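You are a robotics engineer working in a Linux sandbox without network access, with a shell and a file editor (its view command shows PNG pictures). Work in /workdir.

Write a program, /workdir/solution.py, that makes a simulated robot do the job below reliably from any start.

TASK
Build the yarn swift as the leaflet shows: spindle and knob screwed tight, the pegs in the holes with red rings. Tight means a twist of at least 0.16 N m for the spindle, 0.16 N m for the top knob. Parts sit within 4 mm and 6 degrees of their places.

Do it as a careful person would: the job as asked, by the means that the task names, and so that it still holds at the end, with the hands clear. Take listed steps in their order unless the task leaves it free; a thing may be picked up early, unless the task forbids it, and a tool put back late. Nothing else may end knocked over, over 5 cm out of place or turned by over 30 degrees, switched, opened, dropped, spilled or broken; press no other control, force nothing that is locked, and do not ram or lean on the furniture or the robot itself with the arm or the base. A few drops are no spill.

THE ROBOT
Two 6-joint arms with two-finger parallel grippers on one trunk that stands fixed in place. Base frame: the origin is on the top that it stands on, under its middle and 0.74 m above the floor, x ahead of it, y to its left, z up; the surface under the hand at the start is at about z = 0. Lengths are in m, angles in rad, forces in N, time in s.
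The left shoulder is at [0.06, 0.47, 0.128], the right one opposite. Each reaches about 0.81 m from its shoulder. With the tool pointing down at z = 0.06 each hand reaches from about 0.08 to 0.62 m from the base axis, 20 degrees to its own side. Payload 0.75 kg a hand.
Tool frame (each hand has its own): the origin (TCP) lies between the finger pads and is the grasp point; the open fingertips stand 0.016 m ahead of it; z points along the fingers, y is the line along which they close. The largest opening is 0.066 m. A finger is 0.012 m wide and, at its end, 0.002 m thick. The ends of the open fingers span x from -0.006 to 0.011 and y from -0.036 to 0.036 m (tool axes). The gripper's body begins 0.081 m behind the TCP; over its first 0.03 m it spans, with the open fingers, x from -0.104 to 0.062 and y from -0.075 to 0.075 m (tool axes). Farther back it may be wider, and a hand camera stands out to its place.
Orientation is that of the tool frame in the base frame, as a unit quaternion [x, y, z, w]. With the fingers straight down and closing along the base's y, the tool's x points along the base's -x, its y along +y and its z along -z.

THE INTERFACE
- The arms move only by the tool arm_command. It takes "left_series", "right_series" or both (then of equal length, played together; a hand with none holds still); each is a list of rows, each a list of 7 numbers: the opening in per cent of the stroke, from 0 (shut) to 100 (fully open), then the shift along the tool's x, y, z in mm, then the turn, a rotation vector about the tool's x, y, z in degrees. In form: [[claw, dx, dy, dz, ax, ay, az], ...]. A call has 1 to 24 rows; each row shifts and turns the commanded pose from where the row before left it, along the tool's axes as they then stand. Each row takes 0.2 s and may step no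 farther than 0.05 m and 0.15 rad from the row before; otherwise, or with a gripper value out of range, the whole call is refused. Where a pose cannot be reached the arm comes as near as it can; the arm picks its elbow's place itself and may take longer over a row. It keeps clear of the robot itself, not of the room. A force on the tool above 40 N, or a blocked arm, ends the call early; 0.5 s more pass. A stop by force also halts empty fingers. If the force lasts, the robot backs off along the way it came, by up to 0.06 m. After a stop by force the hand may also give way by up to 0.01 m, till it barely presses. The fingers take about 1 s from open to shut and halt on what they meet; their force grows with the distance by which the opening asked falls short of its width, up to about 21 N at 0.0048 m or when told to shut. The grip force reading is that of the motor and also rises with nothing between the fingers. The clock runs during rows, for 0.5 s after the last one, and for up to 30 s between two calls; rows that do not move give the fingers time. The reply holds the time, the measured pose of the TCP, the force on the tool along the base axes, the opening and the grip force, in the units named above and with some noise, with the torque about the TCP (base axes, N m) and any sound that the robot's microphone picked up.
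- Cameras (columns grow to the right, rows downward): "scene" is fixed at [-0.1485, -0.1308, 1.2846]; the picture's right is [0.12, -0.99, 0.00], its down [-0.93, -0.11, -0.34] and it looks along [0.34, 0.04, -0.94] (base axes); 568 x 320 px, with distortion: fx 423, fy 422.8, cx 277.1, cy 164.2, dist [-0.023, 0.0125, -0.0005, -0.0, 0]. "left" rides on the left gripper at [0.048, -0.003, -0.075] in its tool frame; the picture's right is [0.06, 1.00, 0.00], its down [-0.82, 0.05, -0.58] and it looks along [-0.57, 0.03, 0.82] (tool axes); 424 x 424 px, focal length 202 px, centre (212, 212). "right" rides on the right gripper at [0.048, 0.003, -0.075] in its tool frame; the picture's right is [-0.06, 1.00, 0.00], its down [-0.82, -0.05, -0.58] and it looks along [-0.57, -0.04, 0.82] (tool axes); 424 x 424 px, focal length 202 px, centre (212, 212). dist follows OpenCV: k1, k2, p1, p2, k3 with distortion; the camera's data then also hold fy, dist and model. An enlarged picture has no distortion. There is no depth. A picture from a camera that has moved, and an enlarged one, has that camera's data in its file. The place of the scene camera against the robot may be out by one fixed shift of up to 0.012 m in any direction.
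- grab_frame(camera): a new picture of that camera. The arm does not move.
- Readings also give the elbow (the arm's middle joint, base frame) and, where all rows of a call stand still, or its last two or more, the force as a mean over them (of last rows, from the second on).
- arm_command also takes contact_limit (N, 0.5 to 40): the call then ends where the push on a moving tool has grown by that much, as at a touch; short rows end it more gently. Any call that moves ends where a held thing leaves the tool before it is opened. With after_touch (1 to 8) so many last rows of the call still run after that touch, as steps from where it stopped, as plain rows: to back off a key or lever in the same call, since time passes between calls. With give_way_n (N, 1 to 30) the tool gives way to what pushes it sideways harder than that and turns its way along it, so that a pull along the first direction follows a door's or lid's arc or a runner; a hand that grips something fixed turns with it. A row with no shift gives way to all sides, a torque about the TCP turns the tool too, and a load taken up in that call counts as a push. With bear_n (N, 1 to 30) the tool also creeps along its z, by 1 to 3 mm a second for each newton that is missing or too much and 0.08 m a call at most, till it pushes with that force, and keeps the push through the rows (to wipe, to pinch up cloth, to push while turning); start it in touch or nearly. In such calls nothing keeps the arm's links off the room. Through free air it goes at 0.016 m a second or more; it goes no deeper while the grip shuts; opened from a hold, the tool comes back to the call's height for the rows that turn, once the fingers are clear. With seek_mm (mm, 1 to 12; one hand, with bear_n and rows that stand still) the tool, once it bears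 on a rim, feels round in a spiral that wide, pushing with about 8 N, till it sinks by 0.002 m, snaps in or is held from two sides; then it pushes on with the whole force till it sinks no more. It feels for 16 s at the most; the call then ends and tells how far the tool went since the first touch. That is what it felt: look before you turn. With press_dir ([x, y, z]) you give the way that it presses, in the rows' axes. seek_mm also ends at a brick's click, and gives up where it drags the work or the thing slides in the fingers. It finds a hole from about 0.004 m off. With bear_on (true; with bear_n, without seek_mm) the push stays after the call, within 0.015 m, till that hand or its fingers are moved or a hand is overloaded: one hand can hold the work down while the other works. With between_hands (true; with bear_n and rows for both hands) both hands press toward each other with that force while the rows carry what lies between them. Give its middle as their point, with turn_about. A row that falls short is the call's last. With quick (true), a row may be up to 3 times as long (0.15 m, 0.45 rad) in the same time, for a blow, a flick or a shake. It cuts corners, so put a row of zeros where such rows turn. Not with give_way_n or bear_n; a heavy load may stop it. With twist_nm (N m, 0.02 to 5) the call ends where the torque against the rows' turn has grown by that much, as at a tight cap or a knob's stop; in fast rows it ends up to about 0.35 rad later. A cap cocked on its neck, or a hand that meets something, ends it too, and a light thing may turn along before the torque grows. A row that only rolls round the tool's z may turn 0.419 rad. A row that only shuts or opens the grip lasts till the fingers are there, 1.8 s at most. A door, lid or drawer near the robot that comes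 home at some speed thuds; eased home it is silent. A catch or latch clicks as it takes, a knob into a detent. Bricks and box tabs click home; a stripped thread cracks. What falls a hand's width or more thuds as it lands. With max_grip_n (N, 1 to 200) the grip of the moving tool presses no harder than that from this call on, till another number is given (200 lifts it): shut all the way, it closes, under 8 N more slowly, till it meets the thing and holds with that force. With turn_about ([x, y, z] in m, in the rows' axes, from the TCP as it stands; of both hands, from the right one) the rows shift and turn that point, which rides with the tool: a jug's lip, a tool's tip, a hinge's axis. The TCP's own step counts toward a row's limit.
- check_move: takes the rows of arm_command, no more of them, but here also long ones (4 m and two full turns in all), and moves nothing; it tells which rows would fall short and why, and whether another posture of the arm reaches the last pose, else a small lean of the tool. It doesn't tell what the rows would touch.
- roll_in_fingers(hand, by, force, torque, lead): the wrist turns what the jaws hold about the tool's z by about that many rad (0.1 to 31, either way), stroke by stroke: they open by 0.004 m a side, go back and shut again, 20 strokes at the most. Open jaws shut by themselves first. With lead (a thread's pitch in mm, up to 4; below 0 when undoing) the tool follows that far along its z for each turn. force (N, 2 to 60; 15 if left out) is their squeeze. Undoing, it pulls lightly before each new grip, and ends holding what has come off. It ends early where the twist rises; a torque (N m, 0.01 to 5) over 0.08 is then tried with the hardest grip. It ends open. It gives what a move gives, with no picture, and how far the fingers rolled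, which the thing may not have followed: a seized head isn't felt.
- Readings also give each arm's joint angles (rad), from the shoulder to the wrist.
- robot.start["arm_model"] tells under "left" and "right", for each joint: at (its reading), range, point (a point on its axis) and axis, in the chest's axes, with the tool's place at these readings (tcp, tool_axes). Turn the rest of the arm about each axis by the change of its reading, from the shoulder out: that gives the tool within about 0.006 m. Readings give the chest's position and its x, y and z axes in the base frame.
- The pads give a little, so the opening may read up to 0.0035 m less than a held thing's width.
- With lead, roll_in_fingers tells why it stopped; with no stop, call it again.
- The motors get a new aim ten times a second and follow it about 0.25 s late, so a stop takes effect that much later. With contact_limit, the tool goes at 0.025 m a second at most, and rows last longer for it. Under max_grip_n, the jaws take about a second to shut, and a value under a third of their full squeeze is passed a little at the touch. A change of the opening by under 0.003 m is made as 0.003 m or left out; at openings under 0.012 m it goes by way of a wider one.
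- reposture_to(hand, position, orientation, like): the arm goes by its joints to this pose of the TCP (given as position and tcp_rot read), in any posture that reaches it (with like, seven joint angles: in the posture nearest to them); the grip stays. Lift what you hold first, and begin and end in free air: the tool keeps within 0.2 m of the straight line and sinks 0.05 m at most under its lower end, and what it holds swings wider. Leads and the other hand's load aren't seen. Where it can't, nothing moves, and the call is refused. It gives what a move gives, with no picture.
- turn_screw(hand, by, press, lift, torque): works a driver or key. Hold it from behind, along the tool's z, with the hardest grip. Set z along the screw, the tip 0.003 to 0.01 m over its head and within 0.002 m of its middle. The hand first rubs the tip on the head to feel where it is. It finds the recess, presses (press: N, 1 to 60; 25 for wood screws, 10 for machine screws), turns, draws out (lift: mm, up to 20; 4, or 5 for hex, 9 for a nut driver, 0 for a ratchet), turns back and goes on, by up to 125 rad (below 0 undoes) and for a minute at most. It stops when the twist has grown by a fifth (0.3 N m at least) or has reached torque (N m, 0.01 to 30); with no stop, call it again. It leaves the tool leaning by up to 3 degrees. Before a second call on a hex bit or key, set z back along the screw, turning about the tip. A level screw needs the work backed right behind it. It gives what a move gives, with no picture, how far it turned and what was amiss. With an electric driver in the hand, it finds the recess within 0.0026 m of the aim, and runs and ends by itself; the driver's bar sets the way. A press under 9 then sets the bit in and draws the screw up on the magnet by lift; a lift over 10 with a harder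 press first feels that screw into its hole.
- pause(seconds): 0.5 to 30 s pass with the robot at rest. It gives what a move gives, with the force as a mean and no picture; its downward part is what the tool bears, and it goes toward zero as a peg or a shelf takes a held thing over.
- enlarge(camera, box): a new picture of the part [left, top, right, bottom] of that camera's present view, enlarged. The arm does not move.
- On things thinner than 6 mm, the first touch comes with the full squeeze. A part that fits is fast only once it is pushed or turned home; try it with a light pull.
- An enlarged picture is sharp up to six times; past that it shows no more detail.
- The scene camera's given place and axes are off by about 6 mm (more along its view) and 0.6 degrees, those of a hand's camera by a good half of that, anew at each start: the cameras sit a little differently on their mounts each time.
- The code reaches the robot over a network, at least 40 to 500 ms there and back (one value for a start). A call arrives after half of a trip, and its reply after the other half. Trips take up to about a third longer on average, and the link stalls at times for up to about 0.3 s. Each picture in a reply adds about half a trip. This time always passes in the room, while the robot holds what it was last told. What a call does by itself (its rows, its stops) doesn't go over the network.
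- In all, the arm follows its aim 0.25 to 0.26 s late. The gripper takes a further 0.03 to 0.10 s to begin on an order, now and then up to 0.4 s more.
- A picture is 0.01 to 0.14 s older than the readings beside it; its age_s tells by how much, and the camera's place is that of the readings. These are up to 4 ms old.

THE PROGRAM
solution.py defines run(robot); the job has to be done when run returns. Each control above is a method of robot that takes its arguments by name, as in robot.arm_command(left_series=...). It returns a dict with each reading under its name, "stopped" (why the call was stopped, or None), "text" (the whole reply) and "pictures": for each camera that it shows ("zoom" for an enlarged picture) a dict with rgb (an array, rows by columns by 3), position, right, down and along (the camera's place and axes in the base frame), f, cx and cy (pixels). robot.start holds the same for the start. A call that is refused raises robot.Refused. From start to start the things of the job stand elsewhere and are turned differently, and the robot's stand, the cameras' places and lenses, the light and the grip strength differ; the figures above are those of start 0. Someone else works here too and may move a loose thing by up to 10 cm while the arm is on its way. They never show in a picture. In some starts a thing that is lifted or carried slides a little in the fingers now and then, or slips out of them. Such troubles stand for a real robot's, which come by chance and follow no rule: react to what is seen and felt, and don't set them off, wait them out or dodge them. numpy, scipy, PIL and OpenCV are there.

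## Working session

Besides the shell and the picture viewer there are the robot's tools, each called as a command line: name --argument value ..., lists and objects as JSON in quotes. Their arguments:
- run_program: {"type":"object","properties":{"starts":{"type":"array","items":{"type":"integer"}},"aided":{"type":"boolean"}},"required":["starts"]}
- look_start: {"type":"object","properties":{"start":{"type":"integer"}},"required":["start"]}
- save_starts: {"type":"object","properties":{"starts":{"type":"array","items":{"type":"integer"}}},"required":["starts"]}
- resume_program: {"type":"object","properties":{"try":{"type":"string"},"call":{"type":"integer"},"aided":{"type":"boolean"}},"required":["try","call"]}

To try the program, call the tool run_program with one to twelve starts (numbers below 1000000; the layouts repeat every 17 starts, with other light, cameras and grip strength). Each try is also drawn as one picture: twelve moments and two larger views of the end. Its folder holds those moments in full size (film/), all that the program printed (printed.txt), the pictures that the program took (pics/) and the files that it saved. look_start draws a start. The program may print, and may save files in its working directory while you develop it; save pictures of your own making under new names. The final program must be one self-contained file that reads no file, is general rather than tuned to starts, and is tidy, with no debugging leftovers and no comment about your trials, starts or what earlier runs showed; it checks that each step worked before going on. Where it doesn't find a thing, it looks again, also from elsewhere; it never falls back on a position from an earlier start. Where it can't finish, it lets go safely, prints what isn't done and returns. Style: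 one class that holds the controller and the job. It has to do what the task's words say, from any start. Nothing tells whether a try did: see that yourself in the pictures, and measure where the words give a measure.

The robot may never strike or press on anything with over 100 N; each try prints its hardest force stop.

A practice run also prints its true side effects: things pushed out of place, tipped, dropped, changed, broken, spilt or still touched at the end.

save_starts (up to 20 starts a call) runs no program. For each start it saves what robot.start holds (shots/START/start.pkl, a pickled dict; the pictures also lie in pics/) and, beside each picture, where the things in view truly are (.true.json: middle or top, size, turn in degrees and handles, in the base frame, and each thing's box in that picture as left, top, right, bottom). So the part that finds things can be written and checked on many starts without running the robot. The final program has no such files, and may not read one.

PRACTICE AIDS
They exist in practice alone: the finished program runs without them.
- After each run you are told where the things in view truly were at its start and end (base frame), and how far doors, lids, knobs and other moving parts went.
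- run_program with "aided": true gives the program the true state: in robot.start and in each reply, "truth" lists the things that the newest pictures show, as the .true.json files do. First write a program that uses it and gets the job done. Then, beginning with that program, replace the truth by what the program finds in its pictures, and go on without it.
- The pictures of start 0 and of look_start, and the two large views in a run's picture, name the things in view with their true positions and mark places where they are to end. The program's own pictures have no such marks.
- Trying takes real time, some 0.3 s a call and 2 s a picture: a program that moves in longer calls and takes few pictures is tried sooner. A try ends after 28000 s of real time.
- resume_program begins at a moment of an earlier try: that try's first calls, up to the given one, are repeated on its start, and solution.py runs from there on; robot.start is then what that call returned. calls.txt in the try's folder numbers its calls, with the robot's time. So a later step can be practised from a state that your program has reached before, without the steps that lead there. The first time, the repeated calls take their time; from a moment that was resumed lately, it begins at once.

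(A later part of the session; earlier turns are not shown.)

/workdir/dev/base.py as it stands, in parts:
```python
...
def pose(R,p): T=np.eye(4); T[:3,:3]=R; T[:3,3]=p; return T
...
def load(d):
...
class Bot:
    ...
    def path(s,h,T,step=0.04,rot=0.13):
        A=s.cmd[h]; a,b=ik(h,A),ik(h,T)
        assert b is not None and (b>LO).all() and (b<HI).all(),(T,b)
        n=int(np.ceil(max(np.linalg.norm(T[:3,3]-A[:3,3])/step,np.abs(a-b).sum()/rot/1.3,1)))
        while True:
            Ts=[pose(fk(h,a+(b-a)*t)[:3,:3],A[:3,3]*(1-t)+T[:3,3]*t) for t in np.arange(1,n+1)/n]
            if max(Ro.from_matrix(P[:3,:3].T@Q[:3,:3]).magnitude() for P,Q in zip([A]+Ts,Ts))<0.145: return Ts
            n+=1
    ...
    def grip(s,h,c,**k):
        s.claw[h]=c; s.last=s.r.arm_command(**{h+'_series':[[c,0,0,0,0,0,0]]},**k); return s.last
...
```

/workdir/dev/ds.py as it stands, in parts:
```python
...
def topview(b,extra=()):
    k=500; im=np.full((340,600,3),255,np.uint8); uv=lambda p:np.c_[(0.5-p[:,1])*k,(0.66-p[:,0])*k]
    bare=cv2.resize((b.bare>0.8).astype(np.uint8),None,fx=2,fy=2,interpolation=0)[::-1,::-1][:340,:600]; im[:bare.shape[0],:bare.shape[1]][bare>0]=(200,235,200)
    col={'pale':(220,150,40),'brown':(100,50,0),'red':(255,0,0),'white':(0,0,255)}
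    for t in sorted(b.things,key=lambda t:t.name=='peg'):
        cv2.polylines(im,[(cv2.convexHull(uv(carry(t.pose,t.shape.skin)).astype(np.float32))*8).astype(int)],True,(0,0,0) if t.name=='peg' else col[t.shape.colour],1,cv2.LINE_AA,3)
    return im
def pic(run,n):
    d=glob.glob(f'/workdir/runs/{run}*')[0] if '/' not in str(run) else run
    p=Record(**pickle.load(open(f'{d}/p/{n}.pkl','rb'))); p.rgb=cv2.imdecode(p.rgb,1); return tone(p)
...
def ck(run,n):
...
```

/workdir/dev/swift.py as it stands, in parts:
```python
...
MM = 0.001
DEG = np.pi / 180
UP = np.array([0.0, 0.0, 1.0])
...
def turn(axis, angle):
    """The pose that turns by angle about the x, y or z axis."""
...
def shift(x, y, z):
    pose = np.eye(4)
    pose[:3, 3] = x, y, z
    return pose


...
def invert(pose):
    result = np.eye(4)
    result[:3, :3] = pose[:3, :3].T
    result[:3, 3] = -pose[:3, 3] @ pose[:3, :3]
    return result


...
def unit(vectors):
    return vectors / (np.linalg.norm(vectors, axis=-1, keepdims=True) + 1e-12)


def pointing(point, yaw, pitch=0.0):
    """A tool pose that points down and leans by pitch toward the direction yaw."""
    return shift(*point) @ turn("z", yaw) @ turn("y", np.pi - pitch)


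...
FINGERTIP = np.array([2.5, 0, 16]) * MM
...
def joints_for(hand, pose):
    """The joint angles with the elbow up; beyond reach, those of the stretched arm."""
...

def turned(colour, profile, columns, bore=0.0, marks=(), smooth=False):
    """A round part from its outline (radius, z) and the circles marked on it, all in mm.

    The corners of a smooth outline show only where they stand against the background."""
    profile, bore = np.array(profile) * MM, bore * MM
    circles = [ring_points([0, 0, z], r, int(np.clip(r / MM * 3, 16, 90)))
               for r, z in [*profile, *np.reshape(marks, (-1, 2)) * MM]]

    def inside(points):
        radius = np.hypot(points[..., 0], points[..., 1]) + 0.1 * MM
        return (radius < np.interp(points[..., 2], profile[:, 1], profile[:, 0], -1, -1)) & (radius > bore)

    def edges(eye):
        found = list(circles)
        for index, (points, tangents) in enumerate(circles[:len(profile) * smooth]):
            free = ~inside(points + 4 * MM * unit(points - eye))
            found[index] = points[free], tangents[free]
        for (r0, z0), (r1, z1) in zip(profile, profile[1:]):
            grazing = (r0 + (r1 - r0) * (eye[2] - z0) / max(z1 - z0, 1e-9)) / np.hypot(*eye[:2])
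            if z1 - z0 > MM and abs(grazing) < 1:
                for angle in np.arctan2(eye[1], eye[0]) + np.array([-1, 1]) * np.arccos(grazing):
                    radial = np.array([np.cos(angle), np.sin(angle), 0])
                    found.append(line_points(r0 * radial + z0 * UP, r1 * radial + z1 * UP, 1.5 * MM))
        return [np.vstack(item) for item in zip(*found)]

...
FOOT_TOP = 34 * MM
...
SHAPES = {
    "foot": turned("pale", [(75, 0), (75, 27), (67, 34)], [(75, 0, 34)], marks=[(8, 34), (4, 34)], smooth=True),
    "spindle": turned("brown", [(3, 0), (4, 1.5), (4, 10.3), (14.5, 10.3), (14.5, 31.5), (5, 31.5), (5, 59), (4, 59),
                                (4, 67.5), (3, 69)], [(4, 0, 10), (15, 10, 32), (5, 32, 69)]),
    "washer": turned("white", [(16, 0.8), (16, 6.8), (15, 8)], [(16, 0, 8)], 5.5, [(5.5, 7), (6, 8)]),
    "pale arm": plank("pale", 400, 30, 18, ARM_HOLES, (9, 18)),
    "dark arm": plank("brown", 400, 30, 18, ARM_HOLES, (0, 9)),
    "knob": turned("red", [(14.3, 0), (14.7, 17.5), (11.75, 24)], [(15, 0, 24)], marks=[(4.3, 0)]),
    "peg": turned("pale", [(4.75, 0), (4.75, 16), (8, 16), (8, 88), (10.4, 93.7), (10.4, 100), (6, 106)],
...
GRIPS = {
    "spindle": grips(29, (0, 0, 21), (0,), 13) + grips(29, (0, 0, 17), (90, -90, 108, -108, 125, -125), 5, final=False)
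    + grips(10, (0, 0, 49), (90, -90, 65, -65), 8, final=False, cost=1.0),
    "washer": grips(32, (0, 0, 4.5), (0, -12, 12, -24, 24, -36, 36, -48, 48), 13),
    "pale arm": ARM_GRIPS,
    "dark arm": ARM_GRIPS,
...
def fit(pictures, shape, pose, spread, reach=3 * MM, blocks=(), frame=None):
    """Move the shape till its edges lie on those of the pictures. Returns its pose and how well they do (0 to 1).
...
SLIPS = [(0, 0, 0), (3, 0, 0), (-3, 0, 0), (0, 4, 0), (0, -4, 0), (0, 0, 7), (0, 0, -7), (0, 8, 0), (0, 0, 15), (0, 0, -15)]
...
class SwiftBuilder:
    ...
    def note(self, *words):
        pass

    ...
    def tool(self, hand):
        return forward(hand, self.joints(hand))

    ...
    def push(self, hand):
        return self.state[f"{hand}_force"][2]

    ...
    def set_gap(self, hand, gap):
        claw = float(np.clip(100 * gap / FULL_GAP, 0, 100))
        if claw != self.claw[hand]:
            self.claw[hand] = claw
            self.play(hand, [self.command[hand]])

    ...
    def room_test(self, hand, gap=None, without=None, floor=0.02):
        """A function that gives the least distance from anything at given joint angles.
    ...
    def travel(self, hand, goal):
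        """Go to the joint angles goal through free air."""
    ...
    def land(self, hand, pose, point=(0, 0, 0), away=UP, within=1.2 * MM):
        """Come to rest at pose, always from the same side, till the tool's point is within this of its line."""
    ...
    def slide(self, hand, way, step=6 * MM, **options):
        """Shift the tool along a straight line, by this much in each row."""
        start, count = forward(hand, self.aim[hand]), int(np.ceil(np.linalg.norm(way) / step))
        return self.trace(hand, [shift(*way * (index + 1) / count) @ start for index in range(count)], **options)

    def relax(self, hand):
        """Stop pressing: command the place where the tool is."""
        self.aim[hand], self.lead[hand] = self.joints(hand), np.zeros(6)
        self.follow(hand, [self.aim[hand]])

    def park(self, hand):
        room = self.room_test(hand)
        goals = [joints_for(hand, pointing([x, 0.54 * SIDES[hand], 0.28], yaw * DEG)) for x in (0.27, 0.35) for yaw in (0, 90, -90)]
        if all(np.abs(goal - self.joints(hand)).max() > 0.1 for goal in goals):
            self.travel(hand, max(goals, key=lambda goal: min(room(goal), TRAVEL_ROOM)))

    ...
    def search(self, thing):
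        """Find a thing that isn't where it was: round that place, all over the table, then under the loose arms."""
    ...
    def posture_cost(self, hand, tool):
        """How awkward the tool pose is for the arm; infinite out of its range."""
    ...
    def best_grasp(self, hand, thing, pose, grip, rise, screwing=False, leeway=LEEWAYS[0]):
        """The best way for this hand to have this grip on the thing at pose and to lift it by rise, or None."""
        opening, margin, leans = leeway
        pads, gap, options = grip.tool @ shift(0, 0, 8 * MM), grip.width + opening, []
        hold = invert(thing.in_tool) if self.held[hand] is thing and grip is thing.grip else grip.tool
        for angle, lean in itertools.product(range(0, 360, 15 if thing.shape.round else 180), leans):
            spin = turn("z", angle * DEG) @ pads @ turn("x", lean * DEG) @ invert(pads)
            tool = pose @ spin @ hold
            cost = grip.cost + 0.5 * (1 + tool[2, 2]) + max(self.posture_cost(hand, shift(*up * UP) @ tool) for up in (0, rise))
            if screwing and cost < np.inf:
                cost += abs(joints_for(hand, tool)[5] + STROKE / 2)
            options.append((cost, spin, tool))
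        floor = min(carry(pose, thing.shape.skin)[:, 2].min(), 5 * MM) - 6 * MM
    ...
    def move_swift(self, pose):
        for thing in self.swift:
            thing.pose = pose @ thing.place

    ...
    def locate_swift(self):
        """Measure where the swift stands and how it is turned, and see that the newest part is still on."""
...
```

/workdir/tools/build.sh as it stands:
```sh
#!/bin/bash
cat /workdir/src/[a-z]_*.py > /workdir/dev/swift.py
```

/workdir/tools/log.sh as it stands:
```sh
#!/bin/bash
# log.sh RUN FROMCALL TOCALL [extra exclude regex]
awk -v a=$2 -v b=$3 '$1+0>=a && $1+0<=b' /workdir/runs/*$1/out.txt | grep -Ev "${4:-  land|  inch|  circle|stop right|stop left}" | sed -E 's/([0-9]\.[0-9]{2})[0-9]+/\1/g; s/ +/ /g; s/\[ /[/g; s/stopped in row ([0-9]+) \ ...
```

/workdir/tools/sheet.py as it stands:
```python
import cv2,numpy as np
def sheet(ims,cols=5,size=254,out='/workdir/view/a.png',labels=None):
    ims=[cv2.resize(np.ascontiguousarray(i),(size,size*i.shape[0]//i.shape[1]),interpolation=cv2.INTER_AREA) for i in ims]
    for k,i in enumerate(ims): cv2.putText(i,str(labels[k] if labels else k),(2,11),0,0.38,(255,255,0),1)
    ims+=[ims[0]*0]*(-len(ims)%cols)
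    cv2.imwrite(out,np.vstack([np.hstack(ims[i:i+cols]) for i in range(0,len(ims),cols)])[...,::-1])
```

View /workdir/view/a.png

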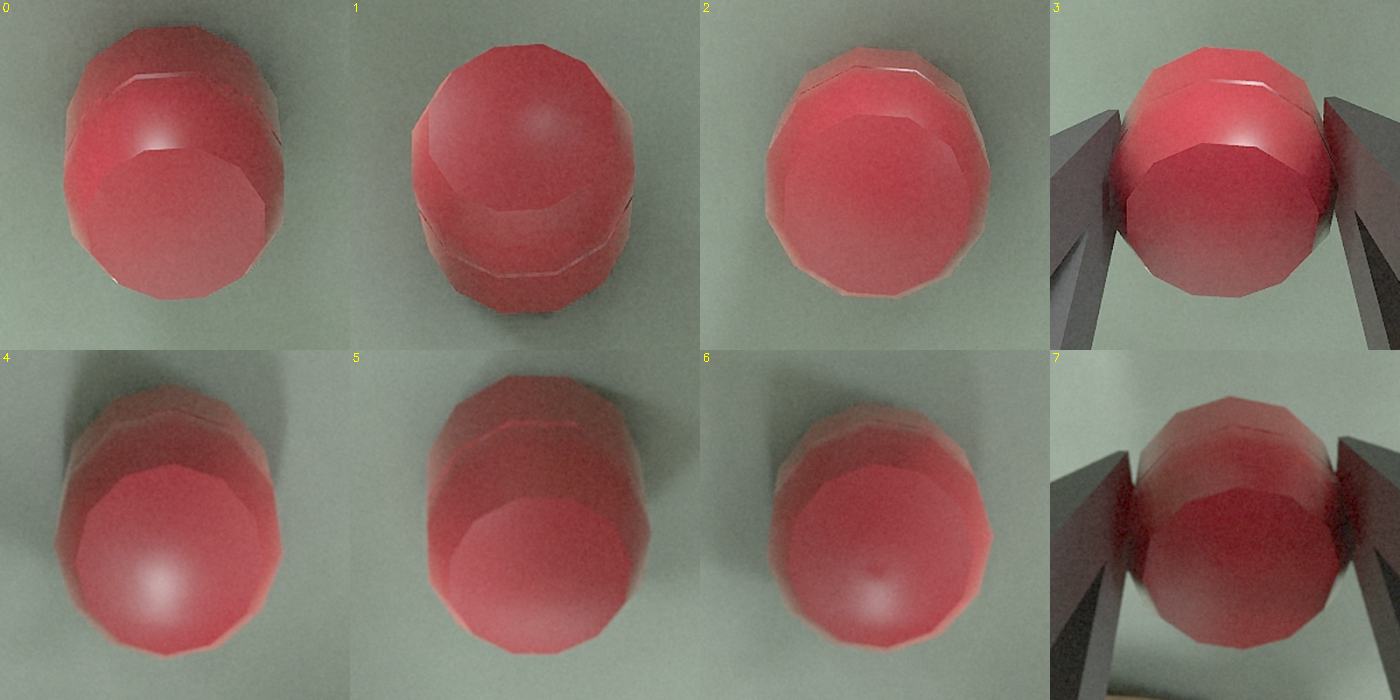

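```bash
cd /workdir; cat > /tmp/a5.py <<'E'
import sys; sys.path.insert(0,'/workdir/dev')
from ds import *
import re
D=[]
for f in sorted(glob.glob('/workdir/runs/03[01]*/out.txt')):
    run=f.split('/')[-2]; got=0
    for l in open(f):
        m=re.search(r'^(\d+) \d+ in hand knob',l)
        if m and not got:
            p=pic(run,m.group(1)); T=p.tool@invert(GRIPS['knob'][0].tool); 
            if abs(p.tool[2,2])>0.95: D.append((run,[p],T,p.tool@shift(0,0,8*MM),1)); got=1
        m=re.search(r'^(\d+) \d+ last look knob',l)
        if m:
            p=pic(run,m.group(1)); T=[T for k,T in p.things if k=='knob'][0]
            if T[2,2]>0.99 and T[2,3]<0.01: D.append((run,[p],shift(*T[:3,3]),None,0))
print(len(D)); pickle.dump(D,open('/tmp/knobD.pkl','wb'))
def shape(v): return turned("red",[(v[0],0),(v[1],v[2]),(v[3],24)],[(15,0,24)],marks=[(4.3,0),(v[3],24),(v[4],v[5])],smooth=True)
def score(sh):
    q=[]
    for run,P,T,fr,h in D:
        q.append(fit(P,sh,T,(3*MM,3*MM,3*MM,1e-3,1e-3,1e-4),frame=fr)[1])
    return np.mean(q)
print('old',score(SHAPES['knob']))
v=np.array([14.5,14.7,17.5,11.75,14.6,10.]); best=score(shape(v)); print(best)
for it in range(2):
  for i,steps in ((5,(-3,-2,-1,1,2,3)),(0,(-.3,.3)),(1,(-.3,.3)),(2,(-2,-1,1,2)),(3,(-.3,.3)),(4,(-.3,.3))):
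    v0=v.copy()
    for s in steps:
        w=v0.copy(); w[i]+=s/(1+it); q=score(shape(w))
        if q>best: best,v=q,w
    print(v,best,flush=True)
E
time tools/py /tmp/a5.py
```

```text
36
old 0.6117389078652481
0.6196151143882382
[14.5  14.7  17.5  11.75 14.6  13.  ] 0.6476062672354801
[14.2  14.7  17.5  11.75 14.6  13.  ] 0.6513834915858061
[14.2  14.7  17.5  11.75 14.6  13.  ] 0.6513834915858061
[14.2  14.7  18.5  11.75 14.6  13.  ] 0.6590359778336919
[14.2  14.7  18.5  11.75 14.6  13.  ] 0.6590359778336919
[14.2  14.7  18.5  11.75 14.6  13.  ] 0.6590359778336919
[14.2  14.7  18.5  11.75 14.6  12.5 ] 0.6601846238663426
[14.35 14.7  18.5  11.75 14.6  12.5 ] 0.6602153243441568
[14.35 14.7  18.5  11.75 14.6  12.5 ] 0.6602153243441568
[14.35 14.7  18.5  11.75 14.6  12.5 ] 0.6602153243441568
[14.35 14.7  18.5  11.75 14.6  12.5 ] 0.6602153243441568
[14.35 14.7  18.5  11.75 14.6  12.5 ] 0.6602153243441568
real	0m31.865s
user	0m31.607s
sys	0m0.230s
```

```bash
cd /workdir; cat > /tmp/a6.py <<'E'
import sys; sys.path.insert(0,'/workdir/dev')
from ds import *
import swift
D=pickle.load(open('/tmp/knobD.pkl','rb'))
def shape(v): return turned("red",[(v[0],0),(v[1],v[2]),(v[3],24)],[(15,0,24)],marks=[(4.3,0),(v[3],24),(v[4],v[5])],smooth=True)
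new=shape([14.35,14.7,18.5,11.75,14.6,12.5])
rp=swift.ring_points
def poly(centre,radius,count):
    if radius<0.008 or count==8: return rp(centre,radius,count)
    a=(np.arange(48)+.5)*2*np.pi/48; n=(np.floor(a/(np.pi/6))+.5)*np.pi/6
    r=radius/0.977*np.cos(np.pi/12)/np.cos(a-n)
    return np.asarray(centre)+r[:,None]*np.c_[np.cos(a),np.sin(a),0*a], np.c_[-np.sin(n),np.cos(n),0*n]
swift.ring_points=poly
import truth
g=turned.__globals__; g['ring_points']=poly
pg=shape([14.35,14.5,18.5,11.75,14.5,12.5]); g['ring_points']=rp
for run,P,T,fr,h in D:
    if not h: continue
    out=[]
    for sh,spins,sp in ((SHAPES['knob'],[0],0.01),(new,[0],0.01),(pg,[0,10,20],0.1)):
        best=(None,0)
        for x,z,pitch in SLIPS:
          for s in spins:
            guess=fr@shift(x*MM,0,z*MM)@turn('y',pitch*DEG)@invert(fr)@T@turn('z',s*DEG)
            r=fit(P,sh,guess,(4*MM,MM,4*MM,.01,.08,sp),frame=fr)
            if r[1]>best[1]+.03: best=r
        L=invert(P[0].tool)@best[0]
        out+=['%.2f'%best[1],(L[[0,2],3]-invert(GRIPS['knob'][0].tool)[[0,2],3])/MM,'%5.1f |'%(np.arcsin(L[0,2])/DEG)]
    print(run,*out)
E
time tools/py /tmp/a6.py
```

```text
030_start57 0.62 [0.49 1.31]  -0.2 | 0.72 [0.38 1.26]   0.1 | 0.73 [0.49 1.21]  -0.0 |
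030_start58 0.65 [0.13 1.7 ]   0.1 | 0.70 [0.05 1.99]  -0.2 | 0.73 [0.05 1.95]  -0.1 |
030_start59 0.65 [-0.27 -6.11]  16.9 | 0.71 [-1.74  1.06]   1.0 | 0.71 [-1.66  1.02]   1.0 |
030_start60 0.59 [-0.02 -0.61]   0.2 | 0.71 [-0.82  0.14]   0.8 | 0.71 [-0.86  0.14]   0.9 |
030_start62 0.63 [-1.98  0.54]   0.9 | 0.70 [-2.29  1.12]   0.8 | 0.73 [-2.32  1.08]   0.9 |
030_start69 0.61 [-0.78  0.88]  -0.2 | 0.68 [-0.95  1.  ]  -0.1 | 0.70 [-0.75  0.84]  -0.2 |
030_start71 0.62 [-1.88  1.57]   0.2 | 0.71 [-2.02  1.76]   0.2 | 0.71 [-1.98  1.66]   0.3 |
031_start64 0.64 [-2.13  0.22]   1.3 | 0.69 [-2.19  0.44]   1.1 | 0.71 [-2.2   0.46]   1.1 |
031_start65 0.58 [-0.55 -0.89]   1.4 | 0.66 [-0.66 -0.4 ]   1.0 | 0.68 [-0.95 -0.26]   1.3 |
031_start66 0.62 [-2.59  1.4 ]   0.8 | 0.69 [-2.7   1.67]   0.9 | 0.69 [-2.54  1.49]   0.6 |
031_start67 0.60 [-0.99  1.1 ]   1.4 | 0.70 [-1.23  1.55]   1.2 | 0.72 [-1.06  1.31]   1.2 |
031_start68 0.60 [-0.23 -0.07]   6.6 | 0.66 [-0.49  1.91]   0.7 | 0.67 [-0.58  1.98]   0.5 |
031_start70 0.66 [-0.22  0.09]   6.9 | 0.72 [-0.29  2.04]   0.8 | 0.74 [-0.36  2.03]   0.9 |
031_start72 0.65 [-0.04 -6.22]  16.3 | 0.65 [-1.69  0.74]   1.9 | 0.68 [-1.48  0.51]   1.7 |
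031_start73 0.69 [-0.75  1.91]  14.6 | 0.66 [-0.89  2.05]  14.6 | 0.72 [-0.6   1.54]  14.7 |
real	0m17.109s
user	0m16.839s
sys	0m0.258s
```

```bash
cd /workdir; cat > /tmp/e.py <<'E'
from tools.ed import *
sub('b_shapes','marks=(), smooth=False):','marks=(), smooth=()):')
sub('b_shapes','The corners of a smooth outline show only','The corners of the outline that are listed as smooth show only')
sub('b_shapes','''        for index, (points, tangents) in enumerate(circles[:len(profile) * smooth]):
''','''        for index in smooth:
            points, tangents = circles[index]
''')
sub('b_shapes','marks=[(8, 34), (4, 34)], smooth=True)','marks=[(8, 34), (4, 34)], smooth=(0, 1, 2))')
sub('b_shapes','[(14.3, 0), (14.7, 17.5), (11.75, 24)], [(15, 0, 24)], marks=[(4.3, 0)])','''[(14.35, 0), (14.7, 18.5), (11.75, 24)], [(15, 0, 24)], marks=[(4.3, 0), (14.6, 12.5)],
                   smooth=(1,))''')
sub('f_plan','hold = invert(thing.in_tool) if self.held[hand] is thing and grip is thing.grip else grip.tool','hold = invert(thing.in_tool) if self.held[hand] is thing and grip is thing.grip and not screwing else grip.tool')
E
PYTHONPATH=. python3 /tmp/e.py; tools/log.sh 031_start63 0 200; cat > /tmp/a2.py <<'E'
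import sys; sys.path.insert(0,'/workdir/dev')
from ds import *
import os
ns=sorted(int(f.split('ck')[-1][:-4]) for f in glob.glob('/workdir/runs/031_start63/ck*.pkl')); print(ns)
sheet([topview(ck('031_start63',n)) for n in ns[1:3]],2,600)
E
tools/py /tmp/a2.py
```

```text
0 0 ===== finding the parts real 0 cpu 0
62 97 calibration 29 5366 4287 [[-13.3 -5.2 -2.9 22.4 28.9 -21.1 -0.3 1. 0.1 -2.7 -0.4 -0.8]
 [23. -8. 1. -65. 11.9 -32.4 -3.6 0.1 -2.5 -3.1 -3. -2.5]]
62 97 detect foot 0.58 [177.4 -58. 19.9 -9.6 1.3]
62 97 detect rack 0.7 [203.7 200.2 13.5 90.8 0.5]
62 97 detect peg 0.61 [204. 150. 62.1 94.8 0.2]
62 97 detect peg 0.64 [202.4 250.1 62.3 84.5 0.3]
62 97 detect rack 0.74 [174. -289.2 12.7 105.5 1.1]
62 97 detect peg 0.57 [186.9 -336.9 62.5 105.4 0.4]
62 97 detect peg 0.53 [160.1 -241. 61.2 104.1 0.7]
62 97 detect pale arm 0.69 [327.8 -12.7 22.4 87.7 0.9]
62 97 detect dark arm 0.61 [392.1 -14.9 22.2 87.7 0.7]
62 97 detect spindle 0.46 [111. 152.8 15.8 -114.5 91.6]
62 97 detect knob 0.63 [260.1 -274.7 11.9 10. 3. ]
62 97 detect washer 0.66 [378.2 301.9 6.4 0.1 2.1]
62 97 ===== putting on the spindle real 151 cpu 12
67 121 swift 0.75 [-1.39 1.45 -2.88 -0.01]
67 121 shove left [-0. -59.23 0. ]
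72 139 reached [0.77 -2.3 -0.18]
81 160 swift 0.05 [2.11 -0.29 0.54 0. ]
81 160 swift 0.71 [-51.73 9.14 -0.47 0. ]
85 166 swift 0.79 [-0.1 -0.29 -0.01 0. ]
85 166 TROUBLE the foot stands where the screws can't be turned
85 166 ===== putting on the spindle real 232 cpu 18
89 173 swift 0.79 [0.02 -0.04 0.1 0. ]
89 173 TROUBLE the foot stands where the screws can't be turned
89 173 ===== putting on the spindle real 242 cpu 21
93 180 swift 0.74 [0.02 -0.04 0.05 -0. ]
93 180 TROUBLE the foot stands where the screws can't be turned
93 180 ===== putting on the spindle real 255 cpu 24
97 188 swift 0.77 [-0.05 -0.04 0.12 0. ]
97 188 TROUBLE the foot stands where the screws can't be turned
97 188 ===== putting on the spindle real 267 cpu 26
101 195 swift 0.78 [0.06 0.19 -0.22 0. ]
101 195 TROUBLE the foot stands where the screws can't be turned
101 195 ===== putting on the spindle real 278 cpu 29
105 202 swift 0.8 [0.05 -0.05 -0.02 -0. ]
105 202 TROUBLE the foot stands where the screws can't be turned
105 202 ===== putting on the spindle real 291 cpu 32
[0, 62, 85, 89, 93, 97, 101, 105]
```

View /workdir/view/a.png

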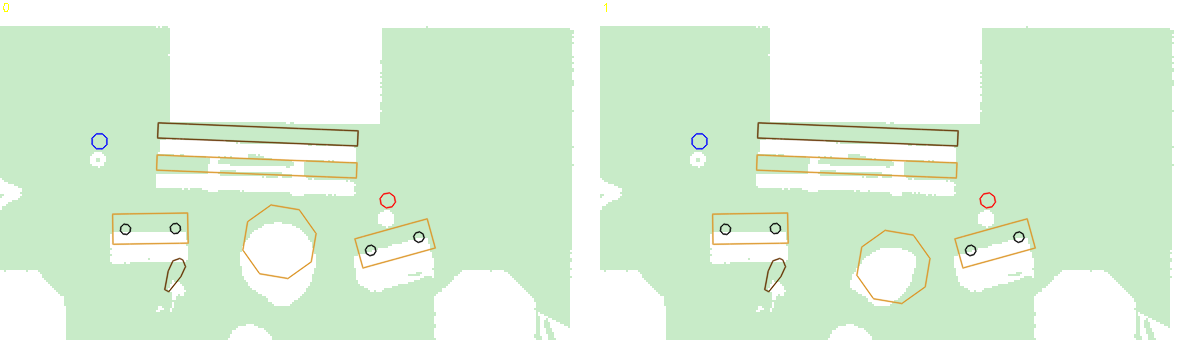

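```bash
cd /workdir; awk '$1>=68 && $1<=77' runs/031_start63/replies.txt | cut -c1-330; ls runs/031_start63; ls runs/031_start63/film
```

```text
68 arm_command 128.1 ('right', [0.2741, -0.5396, 0.2734], [0.1, 0.5, -3.0], [0.01, -0.04, -0.04], 0.066) []
69 arm_command 133.6 ('left', [0.1845, 0.0689, 0.0869], [-0.2, 0.5, 1.0], [0.08, 0.0, 0.06], 0.066) []
70 arm_command 134.5 ('left', [0.1775, 0.0669, 0.0836], [0.6, -0.6, 0.9], [0.1, 0.03, -0.01], 0.066) []
71 arm_command 136.8 ('left', [0.176, 0.0577, 0.0572], [-1.6, 3.4, 0.4], [0.03, 0.03, 0.01], 0.066) []
72 arm_command 138.8 ('left', [0.172, 0.0462, 0.0265], [-1.6, 3.4, 1.1], [0.06, -0.01, -0.05], 0.066) []
73 arm_command 142.5 ('left', [0.1738, -0.0092, 0.022], [0.0, 5.9, -1.3], [-0.05, -0.02, -0.1], 0.066) []
74 arm_command 143.5 ('left', [0.1752, -0.0016, 0.0236], [0.9, -4.2, -1.2], [0.06, 0.02, -0.04], 0.066) []
75 arm_command 144.3 ('left', [0.1748, -0.0006, 0.0234], [0.7, -0.9, -0.8], [0.03, 0.03, 0.03], 0.066) []
76 arm_command 146.2 ('left', [0.1776, 0.0217, 0.0763], [-0.1, -0.7, -1.8], [-0.03, -0.02, 0.0], 0.066) []
77 arm_command 151.6 ('left', [0.2707, 0.5494, 0.2806], [1.6, 0.7, 0.6], [-0.03, -0.05, -0.05], 0.066) []
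calls.txt
ck0.pkl
ck101.pkl
ck105.pkl
ck62.pkl
ck85.pkl
ck89.pkl
ck93.pkl
ck97.pkl
film
film.png
out.txt
p
pics
printed.txt
replies.txt
solution.py
swift_used.py
00_0s.png
01_13s.png
02_35s.png
03_47s.png
04_58s.png
05_78s.png
06_89s.png
07_121s.png
08_137s.png
09_156s.png
10_188s.png
11_202s.png
```

```bash
cd /workdir; python3 -c "
from PIL import Image
ims=[Image.open('runs/031_start63/film/'+f) for f in ('07_121s.png','08_137s.png','09_156s.png')]
w,h=ims[0].size; print(w,h)
o=Image.new('RGB',(w*3,h))
for i,m in enumerate(ims): o.paste(m,(i*w,0))
o.thumbnail((1600,900)); o.save('view/a.png')"
```

```text
640 400
```

View /workdir/view/a.png

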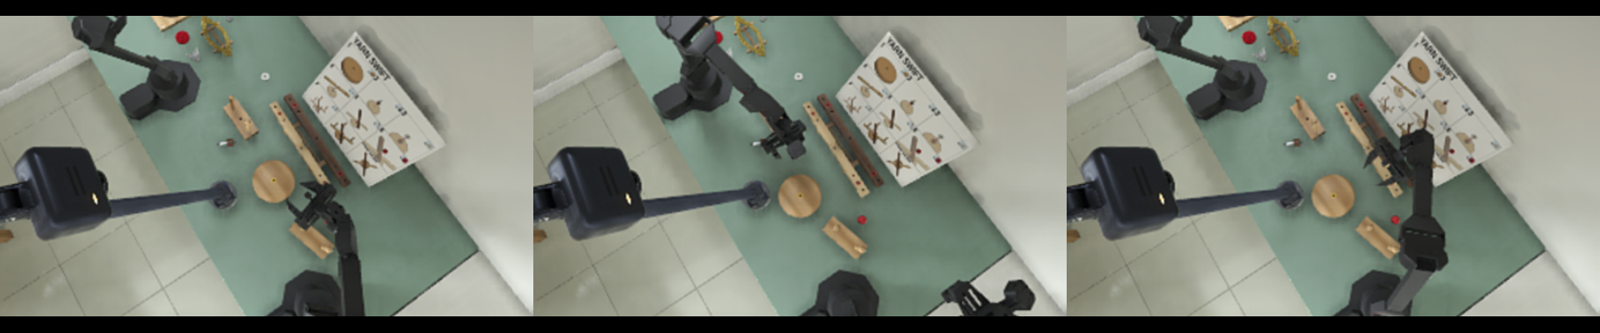

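```bash
cd /workdir; cat > /tmp/s1.py <<'E'
def drag(way,press,pitch):
    hand='right'; centre=b.foot.pose[:3,3]; ahead=unit(way)
    spot=centre+0.035*ahead+FOOT_TOP*UP
    room=b.room_test(hand,0,b.foot,0); opts=[]
    for yaw in range(0,360,15):
        tool=pointing(spot,yaw*DEG,pitch*DEG)@shift(*-FINGERTIP)
        c=sum(b.posture_cost(hand,shift(*s)@tool) for s in (0.04*UP,0*UP,way))
        if c<np.inf and room(joints_for(hand,tool))>0.01: opts.append((c,yaw,tool))
    c,yaw,tool=min(opts,key=lambda o:o[0]); b.note('drag',c,yaw)
    b.park('left'); b.set_gap(hand,0)
    b.travel(hand,joints_for(hand,shift(0,0,0.04)@tool))
    b.land(hand,shift(0,0,0.012)@tool,within=3*MM)
    b.slide(hand,-0.012*UP,3*MM)
    for _ in range(6):
        b.note('push',b.push(hand),(b.tool(hand)-tool)[:3,3]/MM)
        if b.push(hand)>press: break
        b.slide(hand,-0.003*UP,3*MM)
    for k in range(3):
        b.slide(hand,way/3,4*MM); b.note('push',b.state[hand+'_force'],(b.tool(hand)-tool)[:3,3]/MM)
    moved=(b.tool(hand)-tool)[:3,3]*(1,1,0)
    b.relax(hand); b.slide(hand,0.05*UP)
    b.move_swift(shift(*moved)@b.foot.pose); b.locate_swift(); b.note('moved',(b.foot.pose[:3,3]-centre)/MM)
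drag(np.array([0.05,0,0]),12,15)
drag(np.array([0,-0.03,0]),7,0)
drag(np.array([0,0.04,0]),18,0)
drag(np.array([-0.03,0,0]),12,0)
E
echo '{"script":"/tmp/s1.py"}' > dev/cfg.json; tools/build.sh
```

```text
(no output)
```

resume_program --try "031_start63" --call 85

```text
start 63: the program ran to its end; ended at 191 s after 16 calls; force stops 0; side effects: none; picture: runs/032_start63/film.png
truly, at the start (base frame, m): swift foot middle [0.178, -0.056, 0.017], turned 94.0 degrees; thick washer middle [0.38, 0.304, 0.004], turned 21.0 degrees; pale arm middle [0.329, -0.011, 0.021], turned -92.0 degrees; dark arm middle [0.393, -0.013, 0.021], turned -92.0 degrees; yarn peg middle [0.205, 0.253, 0.061], turned 91.0 degrees; yarn peg middle [0.206, 0.153, 0.061], turned 91.0 degrees; yarn peg middle [0.163, -0.241, 0.061], turned 106.0 degrees; yarn peg middle [0.19, -0.337, 0.061], turned 106.0 degrees; spindle middle [0.112, 0.155, 0.015], turned 155.0 degrees; top knob middle [0.263, -0.274, 0.012], turned 36.0 degrees; spindle rack middle [0.205, 0.203, 0.012], turned -89.0 degrees; arm rest middle [0.361, -0.012, 0.006], turned -92.0 degrees; peg holder middle [0.176, -0.289, 0.012], turned -74.0 degrees; leaflet middle [0.549, -0.051, 0.133], turned -90.0 degrees
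truly, at the end (base frame, m): swift foot middle [0.154, -0.08, 0.017], turned 97.0 degrees; thick washer middle [0.38, 0.304, 0.004], turned 21.0 degrees; pale arm middle [0.329, -0.011, 0.021], turned -92.0 degrees; dark arm middle [0.393, -0.013, 0.021], turned -92.0 degrees; yarn peg middle [0.205, 0.253, 0.061], turned 91.0 degrees; yarn peg middle [0.206, 0.153, 0.061], turned 91.0 degrees; yarn peg middle [0.163, -0.241, 0.061], turned 106.0 degrees; spindle middle [0.112, 0.155, 0.015], turned 155.0 degrees; arm rest middle [0.361, -0.012, 0.006], turned -92.0 degrees; peg holder middle [0.176, -0.289, 0.012], turned -74.0 degrees; lid frame middle [0.313, 0.555, 0.015], turned -90.0 degrees; frame rest middle [0.313, 0.555, 0.005], turned -90.0 degrees; eye white middle [0.198, 0.529, 0.006], turned -90.0 degrees; iris middle [0.198, 0.63, 0.006], turned 90.0 degrees; spindle rack middle [0.205, 0.203, 0.012], turned -89.0 degrees; thumb nut middle [0.403, 0.6, 0.006], turned 90.0 degrees
101 ValueError('min() iterable argument is empty')
```

```bash
cd /workdir; cat runs/032_start63/out.txt | cut -c1-150 | head -40
```

```text
resumed 85 166.0 166.1
85 166 drag 0.4352608776902538 120
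88 173   land [-0.7   1.9   0.55]
89 174 push 7.2 [-1.33  1.99  2.54]
90 175 push 11.8 [-1.22  1.99  2.43]
91 176 push 20.0 [-1.14  2.02  2.35]
92 178 push [-11.5, -14.7, 20.2] [-0.55  2.15  2.17]
93 179 push [-15.2, -13.5, 20.1] [6.1 5.  2.5]
94 181 push [-13.1, -5.4, 14.4] [25.76  9.39  2.8 ]
101 191 swift 0.77 [ 0.39 -2.82  0.22 -0.  ]
101 191 moved [25.67  6.54  0.22]
101 191 EXC Traceback (most recent call last):
  File "/workdir/dev/harness.py", line 63, in run
    if cfg.get('script'): exec(open(cfg['script']).read(),{**globals(),'b':b,'w':w})
                          ~~~~^^^^^^^^^^^^^^^^^^^^^^^^^^^^^^^^^^^^^^^^^^^^^^^^^^^^^^
  File "<string>", line 24, in <module>
  File "<string>", line 9, in drag
ValueError: min() iterable argument is empty
```

```bash
cd /workdir; grep -H "TROUBLE\|DROP" runs/029*/out.txt runs/030*/out.txt runs/031*/out.txt | grep -v "foot stands\|place of the knob" | sed 's/runs\///; s/\/out.txt//' | cut -c1-170; grep -il "leant\|thud\|crack" runs/03[01]*/replies.txt | head -30
```

```text
029_start51:117 228 TROUBLE the spindle does not go into its place
029_start51:492 968 TROUBLE the knob has left its place
029_start51:720 1334 TROUBLE the foot could not be measured
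029_start51:872 1585 TROUBLE the foot is nowhere to be seen
029_start52:402 763 TROUBLE the knob has left its place
029_start52:452 866 TROUBLE the knob has left its place
029_start52:475 908 TROUBLE the knob has left its place
029_start52:489 924 TROUBLE the knob is out of reach
029_start53:312 652 TROUBLE the pale arm does not go into its place
029_start53:315 656 TROUBLE the left arm can't get to its goal
029_start53:315 656 TROUBLE the left arm can't get to its goal
029_start53:315 656 TROUBLE the left arm can't get to its goal
029_start54:201 502 TROUBLE the spindle slipped out of the right hand
029_start54:543 1216 TROUBLE the swift is no longer where it was
029_start54:604 1338 TROUBLE the swift is no longer where it was
029_start54:616 1370 TROUBLE no red ring is seen at an end of the pale arm
029_start55:219 471 TROUBLE the left fingers met something
029_start55:242 515 TROUBLE the left fingers missed the washer
029_start55:266 561 TROUBLE the left fingers missed the washer
029_start55:606 1217 TROUBLE the knob has left its place
029_start56:360 727 TROUBLE the right arm was stopped on its way: out of reach
029_start56:510 1042 TROUBLE no red ring is seen at an end of the pale arm
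029_start56:556 1119 TROUBLE the peg is not in its place
029_start56:570 1140 TROUBLE no red ring is seen at an end of the pale arm
030_start57:329 640 TROUBLE the dark arm slipped out of the right hand
030_start57:455 882 TROUBLE the knob has left its place
030_start57:584 1106 TROUBLE the right arm can't get to its goal
030_start57:594 1129 TROUBLE the right arm can't get to its goal
030_start58:108 235 TROUBLE the spindle slipped out of the left hand
030_start58:699 1338 TROUBLE no red ring is seen at an end of the dark arm
030_start59:376 751 TROUBLE the knob does not find its thread
030_start59:689 1340 TROUBLE the peg is not in its place
030_start60:266 599 TROUBLE the washer does not go into its place
030_start60:371 811 TROUBLE no free way for the right arm
030_start60:661 1392 TROUBLE no red ring is seen at an end of the dark arm
030_start60:673 1411 TROUBLE no red ring is seen at an end of the dark arm
030_start61:152 322 TROUBLE the spindle does not find its thread
030_start61:322 665 TROUBLE the washer does not go into its place
030_start61:339 702 TROUBLE the washer slipped out of the left hand
030_start61:487 995 TROUBLE the washer is nowhere to be seen
030_start62:241 462 TROUBLE the left fingers missed the washer
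030_start62:409 755 TROUBLE no free way for the right arm
030_start69:397 884 TROUBLE the knob has left its place
030_start71:251 608 TROUBLE the washer does not go into its place
030_start71:314 757 TROUBLE the pale arm slipped out of the right hand
030_start71:587 1332 TROUBLE the peg is not in its place
030_start71:622 1424 TROUBLE the peg could not be measured
031_start64:391 882 TROUBLE the right fingers met something
031_start64:409 922 TROUBLE the right fingers met something
031_start64:428 966 TROUBLE the right fingers met something
031_start65:155 318 TROUBLE the spindle does not find its thread
031_start66:368 660 TROUBLE the thread of the knob does not catch
031_start67:100 181 TROUBLE the swift is no longer where it was
031_start68:82 155 TROUBLE the spindle slipped out of the left hand
031_start68:152 303 TROUBLE the thread of the spindle does not catch
031_start68:286 590 TROUBLE the washer slipped out of the left hand
031_start70:75 150 TROUBLE the spindle is no longer where it was
031_start70:355 750 TROUBLE the pale arm does not go into its place
031_start73:219 458 TROUBLE the left fingers missed the washer
031_start73:379 779 TROUBLE the right arm was stopped on its way: out of reach
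031_start73:660 1330 TROUBLE the peg and its hole can't be made out
031_start75:88 201 DROP spindle [302.1  -3.5  69.2  92.4  92.5]
031_start75:90 204 TROUBLE the spindle slipped out of the right hand
031_start75:328 734 DROP washer [281.5 287.6 129.2 -30.3   1.7]
031_start75:330 737 TROUBLE the washer slipped out of the left hand
031_start75:410 932 DROP pale arm [ 163.1 -146.3  177.6   84.3    0.8]
031_start75:412 935 TROUBLE the pale arm slipped out of the right hand
031_start75:503 1148 TROUBLE there is no room to take the pale arm
031_start75:525 1226 TROUBLE there is no room to take the pale arm
031_start75:547 1301 TROUBLE there is no room to take the pale arm
031_start75:569 1368 TROUBLE there is no room to take the pale arm
031_start75:591 1435 TROUBLE there is no room to take the pale arm
031_start75:613 1500 TROUBLE there is no room to take the pale arm
031_start75:635 1575 TROUBLE there is no room to take the pale arm
031_start76:222 459 DROP washer [ 318.1 -160.4  130.9   45.9    1.3]
031_start76:224 462 TROUBLE the washer slipped out of the right hand
031_start76:360 719 DROP pale arm [ 288.6 -181.4  178.4  110.5    0.5]
031_start76:362 722 TROUBLE the pale arm slipped out of the right hand
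031_start76:439 863 TROUBLE the pale arm is nowhere to be seen
031_start76:511 1011 TROUBLE the pale arm is nowhere to be seen
031_start76:583 1159 TROUBLE the pale arm is nowhere to be seen
031_start76:655 1306 TROUBLE the pale arm is nowhere to be seen
031_start76:668 1355 TROUBLE the pale arm is nowhere to be seen
031_start76:680 1384 TROUBLE the pale arm is nowhere to be seen
031_start76:692 1412 TROUBLE the pale arm is nowhere to be seen
031_start79:99 190 DROP spindle [ 199.3  -76.6  115.1 -151.     0.9]
031_start79:101 192 TROUBLE the spindle slipped out of the right hand
031_start79:172 303 TROUBLE the spindle is nowhere to be seen
031_start79:238 420 TROUBLE the spindle is nowhere to be seen
031_start79:304 540 TROUBLE the spindle is nowhere to be seen
031_start79:369 668 TROUBLE the spindle is nowhere to be seen
031_start79:435 798 TROUBLE the spindle is nowhere to be seen
031_start79:441 834 TROUBLE the spindle is nowhere to be seen
031_start79:446 850 TROUBLE the spindle is nowhere to be seen
runs/030_start60/replies.txt
runs/031_start68/replies.txt
runs/031_start75/replies.txt
runs/031_start76/replies.txt
```

```bash
cd /workdir; grep -iH "leant\|thud\|crack" runs/03[01]*/replies.txt | sed -E 's/\(.(left|right).*\) \[/[/' | cut -c1-250; tools/log.sh 031_start64 372 450; grep -h "stopped" runs/031_start65/replies.txt | grep -v "torque grew" | cut -c1-420
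```

```text
runs/030_start60/replies.txt:379 arm_command 833.1 ['the right upper arm leant on something, up to 5 N']
runs/030_start60/replies.txt:380 arm_command 835.4 ['the right upper arm leant on something, up to 6 N']
runs/030_start60/replies.txt:383 arm_command 842.8 ['the right upper arm leant on something, up to 6 N']
runs/030_start60/replies.txt:384 arm_command 845.0 ['the right upper arm leant on something, up to 6 N']
runs/030_start60/replies.txt:385 arm_command 850.5 ['the right upper arm leant on something, up to 6 N']
runs/031_start68/replies.txt:82 arm_command 154.9 ['heard: thud', 'stopped in row 7 (left hand): the held thing left the tool; the commanded pose is now the measured one']
runs/031_start75/replies.txt:329 arm_command 735.1 ['heard: thud']
runs/031_start75/replies.txt:411 arm_command 933.1 ['heard: thud']
runs/031_start76/replies.txt:361 arm_command 720.4 ['heard: thud']
373 844 ===== putting on the knob real 1175 cpu 75
380 853 swift 0.66 [0.16 0.2 0.97 0.59]
385 868 detect knob 0.55 [180.3 -569.5 10.6 -10.3 2.2]
385 868 way knob right right 1.4
388 875 last look knob 0.67 [-0.34 0.09 0.28 -1.43 -0.92 0.21]
391 882 reached [0.73 -0.23 -33.86]
391 882 TROUBLE the right fingers met something
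391 882 ===== putting on the knob real 1229 cpu 78
399 895 swift 0.58 [0.94 -0.42 0.01 -0.11]
403 908 detect knob 0.57 [179.6 -569.2 9.5 -10.5 1.2]
403 908 way knob right right 1.7
407 917 last look knob 0.67 [-0.27 -0.54 -0.28 0.2 0.97 0.06]
409 922 reached [0.49 0.64 -35.54]
409 922 TROUBLE the right fingers met something
409 922 ===== putting on the knob real 1280 cpu 81
417 934 swift 0.78 [-1.1 -0.04 -0.31 0.09]
421 948 detect knob 0.58 [179.9 -569. 8.6 -10.9 1.2]
421 948 way knob right right 1.9
425 959 last look knob 0.67 [0.1 -0.83 1.22 -0.92 0.19 0.34]
428 966 reached [0.03 0.6 -25.14]
428 966 TROUBLE the right fingers met something
430 970 ===== putting on the knob real 1341 cpu 84
438 982 swift 0.71 [0.41 -0.79 1.73 -0.09]
442 992 detect knob 0.49 [179.6 -569.4 9.6 -8.5 3.3]
442 992 way knob right right 2.1
445 999 last look knob 0.68 [0.4 -0.1 -0.38 -1.99 0.31 0.92]
448 1007 reached [0.42 0.29 -0.82]
449 1008 gap knob 28.09
500 arm_command 978.4 ('right', [0.0805, -0.238, 0.0171], [-1.0, -0.2, 1.8], [0.12, -0.08, 0.0], 0.0286) ['stops so far: 1, the hardest at 40 N', 'stopped in row 1 (right hand): the force on the tool passed its limit at 40 N (the readings are from after the stop); the commanded pose is now the measured one']
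```

```bash
cd /workdir; awk '($1>=389 && $1<=391) || ($1>=408 && $1<=409) || ($1>=426 && $1<=428) || ($1>=446 && $1<=448)' runs/031_start64/replies.txt | cut -c1-360; echo; tools/log.sh 031_start65 480 530 zzz;  awk '($1>=495 && $1<=503)' runs/031_start65/replies.txt | cut -c1-200
```

```text
389 arm_command 878.1 ('right', [0.1936, -0.5686, 0.0514], [-0.4, -0.7, 1.2], [0.04, 0.04, 0.08], 0.0447) []
390 arm_command 880.6 ('right', [0.1911, -0.5688, 0.0528], [0.5, -0.8, 0.7], [-0.05, 0.03, 0.02], 0.0447) []
391 arm_command 881.8 ('right', [0.191, -0.5686, 0.0527], [0.0, -1.7, 1.3], [-0.03, 0.0, 0.02], 0.0447) ["right hand out of reach, approached as far as the arm can: row 1 (row 1: the arm would meet the robot's body; short by 0.006 m and 0.0 rad)"]
408 arm_command 920.4 ('right', [0.1904, -0.5718, 0.0528], [-0.3, -1.2, 1.8], [0.01, 0.09, 0.04], 0.0447) []
409 arm_command 921.5 ('right', [0.1903, -0.5716, 0.0527], [0.2, -1.6, 1.6], [0.03, 0.06, 0.06], 0.0447) ["right hand out of reach, approached as far as the arm can: row 1 (row 1: the arm would meet the robot's body; short by 0.006 m and 0.0 rad)"]
426 arm_command 962.1 ('right', [0.1928, -0.5694, 0.0502], [0.2, -1.3, 1.3], [0.05, 0.03, -0.01], 0.0447) []
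427 arm_command 964.7 ('right', [0.1913, -0.571, 0.0518], [0.1, -0.8, 1.3], [0.0, 0.03, 0.09], 0.0447) []
428 arm_command 966.2 ('right', [0.191, -0.5709, 0.0429], [1.6, 0.4, 1.5], [-0.01, 0.01, -0.02], 0.0447) ["right hand out of reach, approached as far as the arm can: row 3 (row 3: the arm would meet the robot's body; short by 0.006 m and 0.0 rad)"]
446 arm_command 1002.0 ('right', [0.192, -0.5701, 0.0516], [0.9, -0.8, 0.5], [-0.02, 0.03, -0.06], 0.0447) []
447 arm_command 1004.6 ('right', [0.1912, -0.5709, 0.0512], [-0.4, 1.0, 1.8], [-0.04, 0.0, -0.06], 0.0447) []
448 arm_command 1006.8 ('right', [0.1903, -0.5703, 0.0183], [-0.4, -0.8, 0.7], [0.02, 0.05, -0.03], 0.0447) []

481 950 ===== putting on the knob real 1475 cpu 107
488 958 swift 0.68 [0.32 0.12 -0.05 0.33]
492 965 detect knob 0.57 [76.3 -235.5 9. 14. 1. ]
492 965 relay knob [0.3 -0.18 0. ] right right
495 971 last look knob 0.6 [-0.71 1.92 -1.06 1.16 0.22 -0.15]
496 974 land [-0.51 -0.61 -1.56]
499 977 reached [1.29 1.15 -1.65]
500 978 stop right stopped in row 1 (right hand): the force on the tool passed its limit at 40 N (the readings are from after the stop); the commanded pose is now the me
500 978 gap knob 28.6
502 980 in hand knob 0.51 [-0.07 0. 0.04 0.12 0.53 -0.07]
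515 1000 detect knob 0.56 [298.3 -180.6 7.9 179.8 1.3]
515 1000 way knob right right 1.6
518 1005 last look knob 0.63 [-0.68 -0.26 -0.18 -0.26 1.34 -0.16]
519 1008 land [0.23 2.08 0.51]
520 1010 land [-0.68 -0.54 -1.26]
522 1013 reached [-0.39 1.17 0.63]
523 1014 gap knob 28.0
525 1016 in hand knob 0.58 [-0.06 -0.06 -0.89 0.25 -1.42 0. ]
530 1024 in hand knob 0.54 [0.07 0.03 -1.06 0.58 -1.68 0. ]
530 1024 sight 0.63 [0.01 -0.61 -0.24] [-0.12 0.01 0.06]
495 enlarge None ['4.33 times; it has an f, cx and cy of its own']
496 arm_command 973.7 ('right', [0.0925, -0.2499, 0.0436], [2.2, -0.6, -0.2], [0.04, 0.07, 0.02], 0.0448) []
497 arm_command 975.6 ('right', [0.0804, -0.2392, 0.0173], [0.5, 0.2, 1.2], [-0.05, 0.0, 0.04], 0.0448) []
498 arm_command 976.5 ('right', [0.0805, -0.239, 0.0171], [3.9, -7.9, 15.5], [-0.22, -0.06, -0.05], 0.0442) []
499 arm_command 977.3 ('right', [0.0805, -0.239, 0.0171], [5.7, -16.2, 24.3], [-0.39, -0.02, 0.02], 0.0442) []
500 arm_command 978.4 ('right', [0.0805, -0.238, 0.0171], [-1.0, -0.2, 1.8], [0.12, -0.08, 0.0], 0.0286) ['stops so far: 1, the hardest at 40 N', 'stopped in row 1 (right hand): the force on the tool 
501 arm_command 980.2 ('right', [0.0797, -0.2427, 0.0491], [0.2, 0.3, -1.3], [0.03, -0.01, -0.04], 0.0286) ['stops so far: 1, the hardest at 40 N']
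502 enlarge None ['3.03 times; it has an f, cx and cy of its own']
503 arm_command 985.0 ('right', [0.3027, -0.1763, 0.0508], [0.2, -0.1, 1.4], [-0.03, -0.01, 0.0], 0.0286) ['stops so far: 1, the hardest at 40 N']
```

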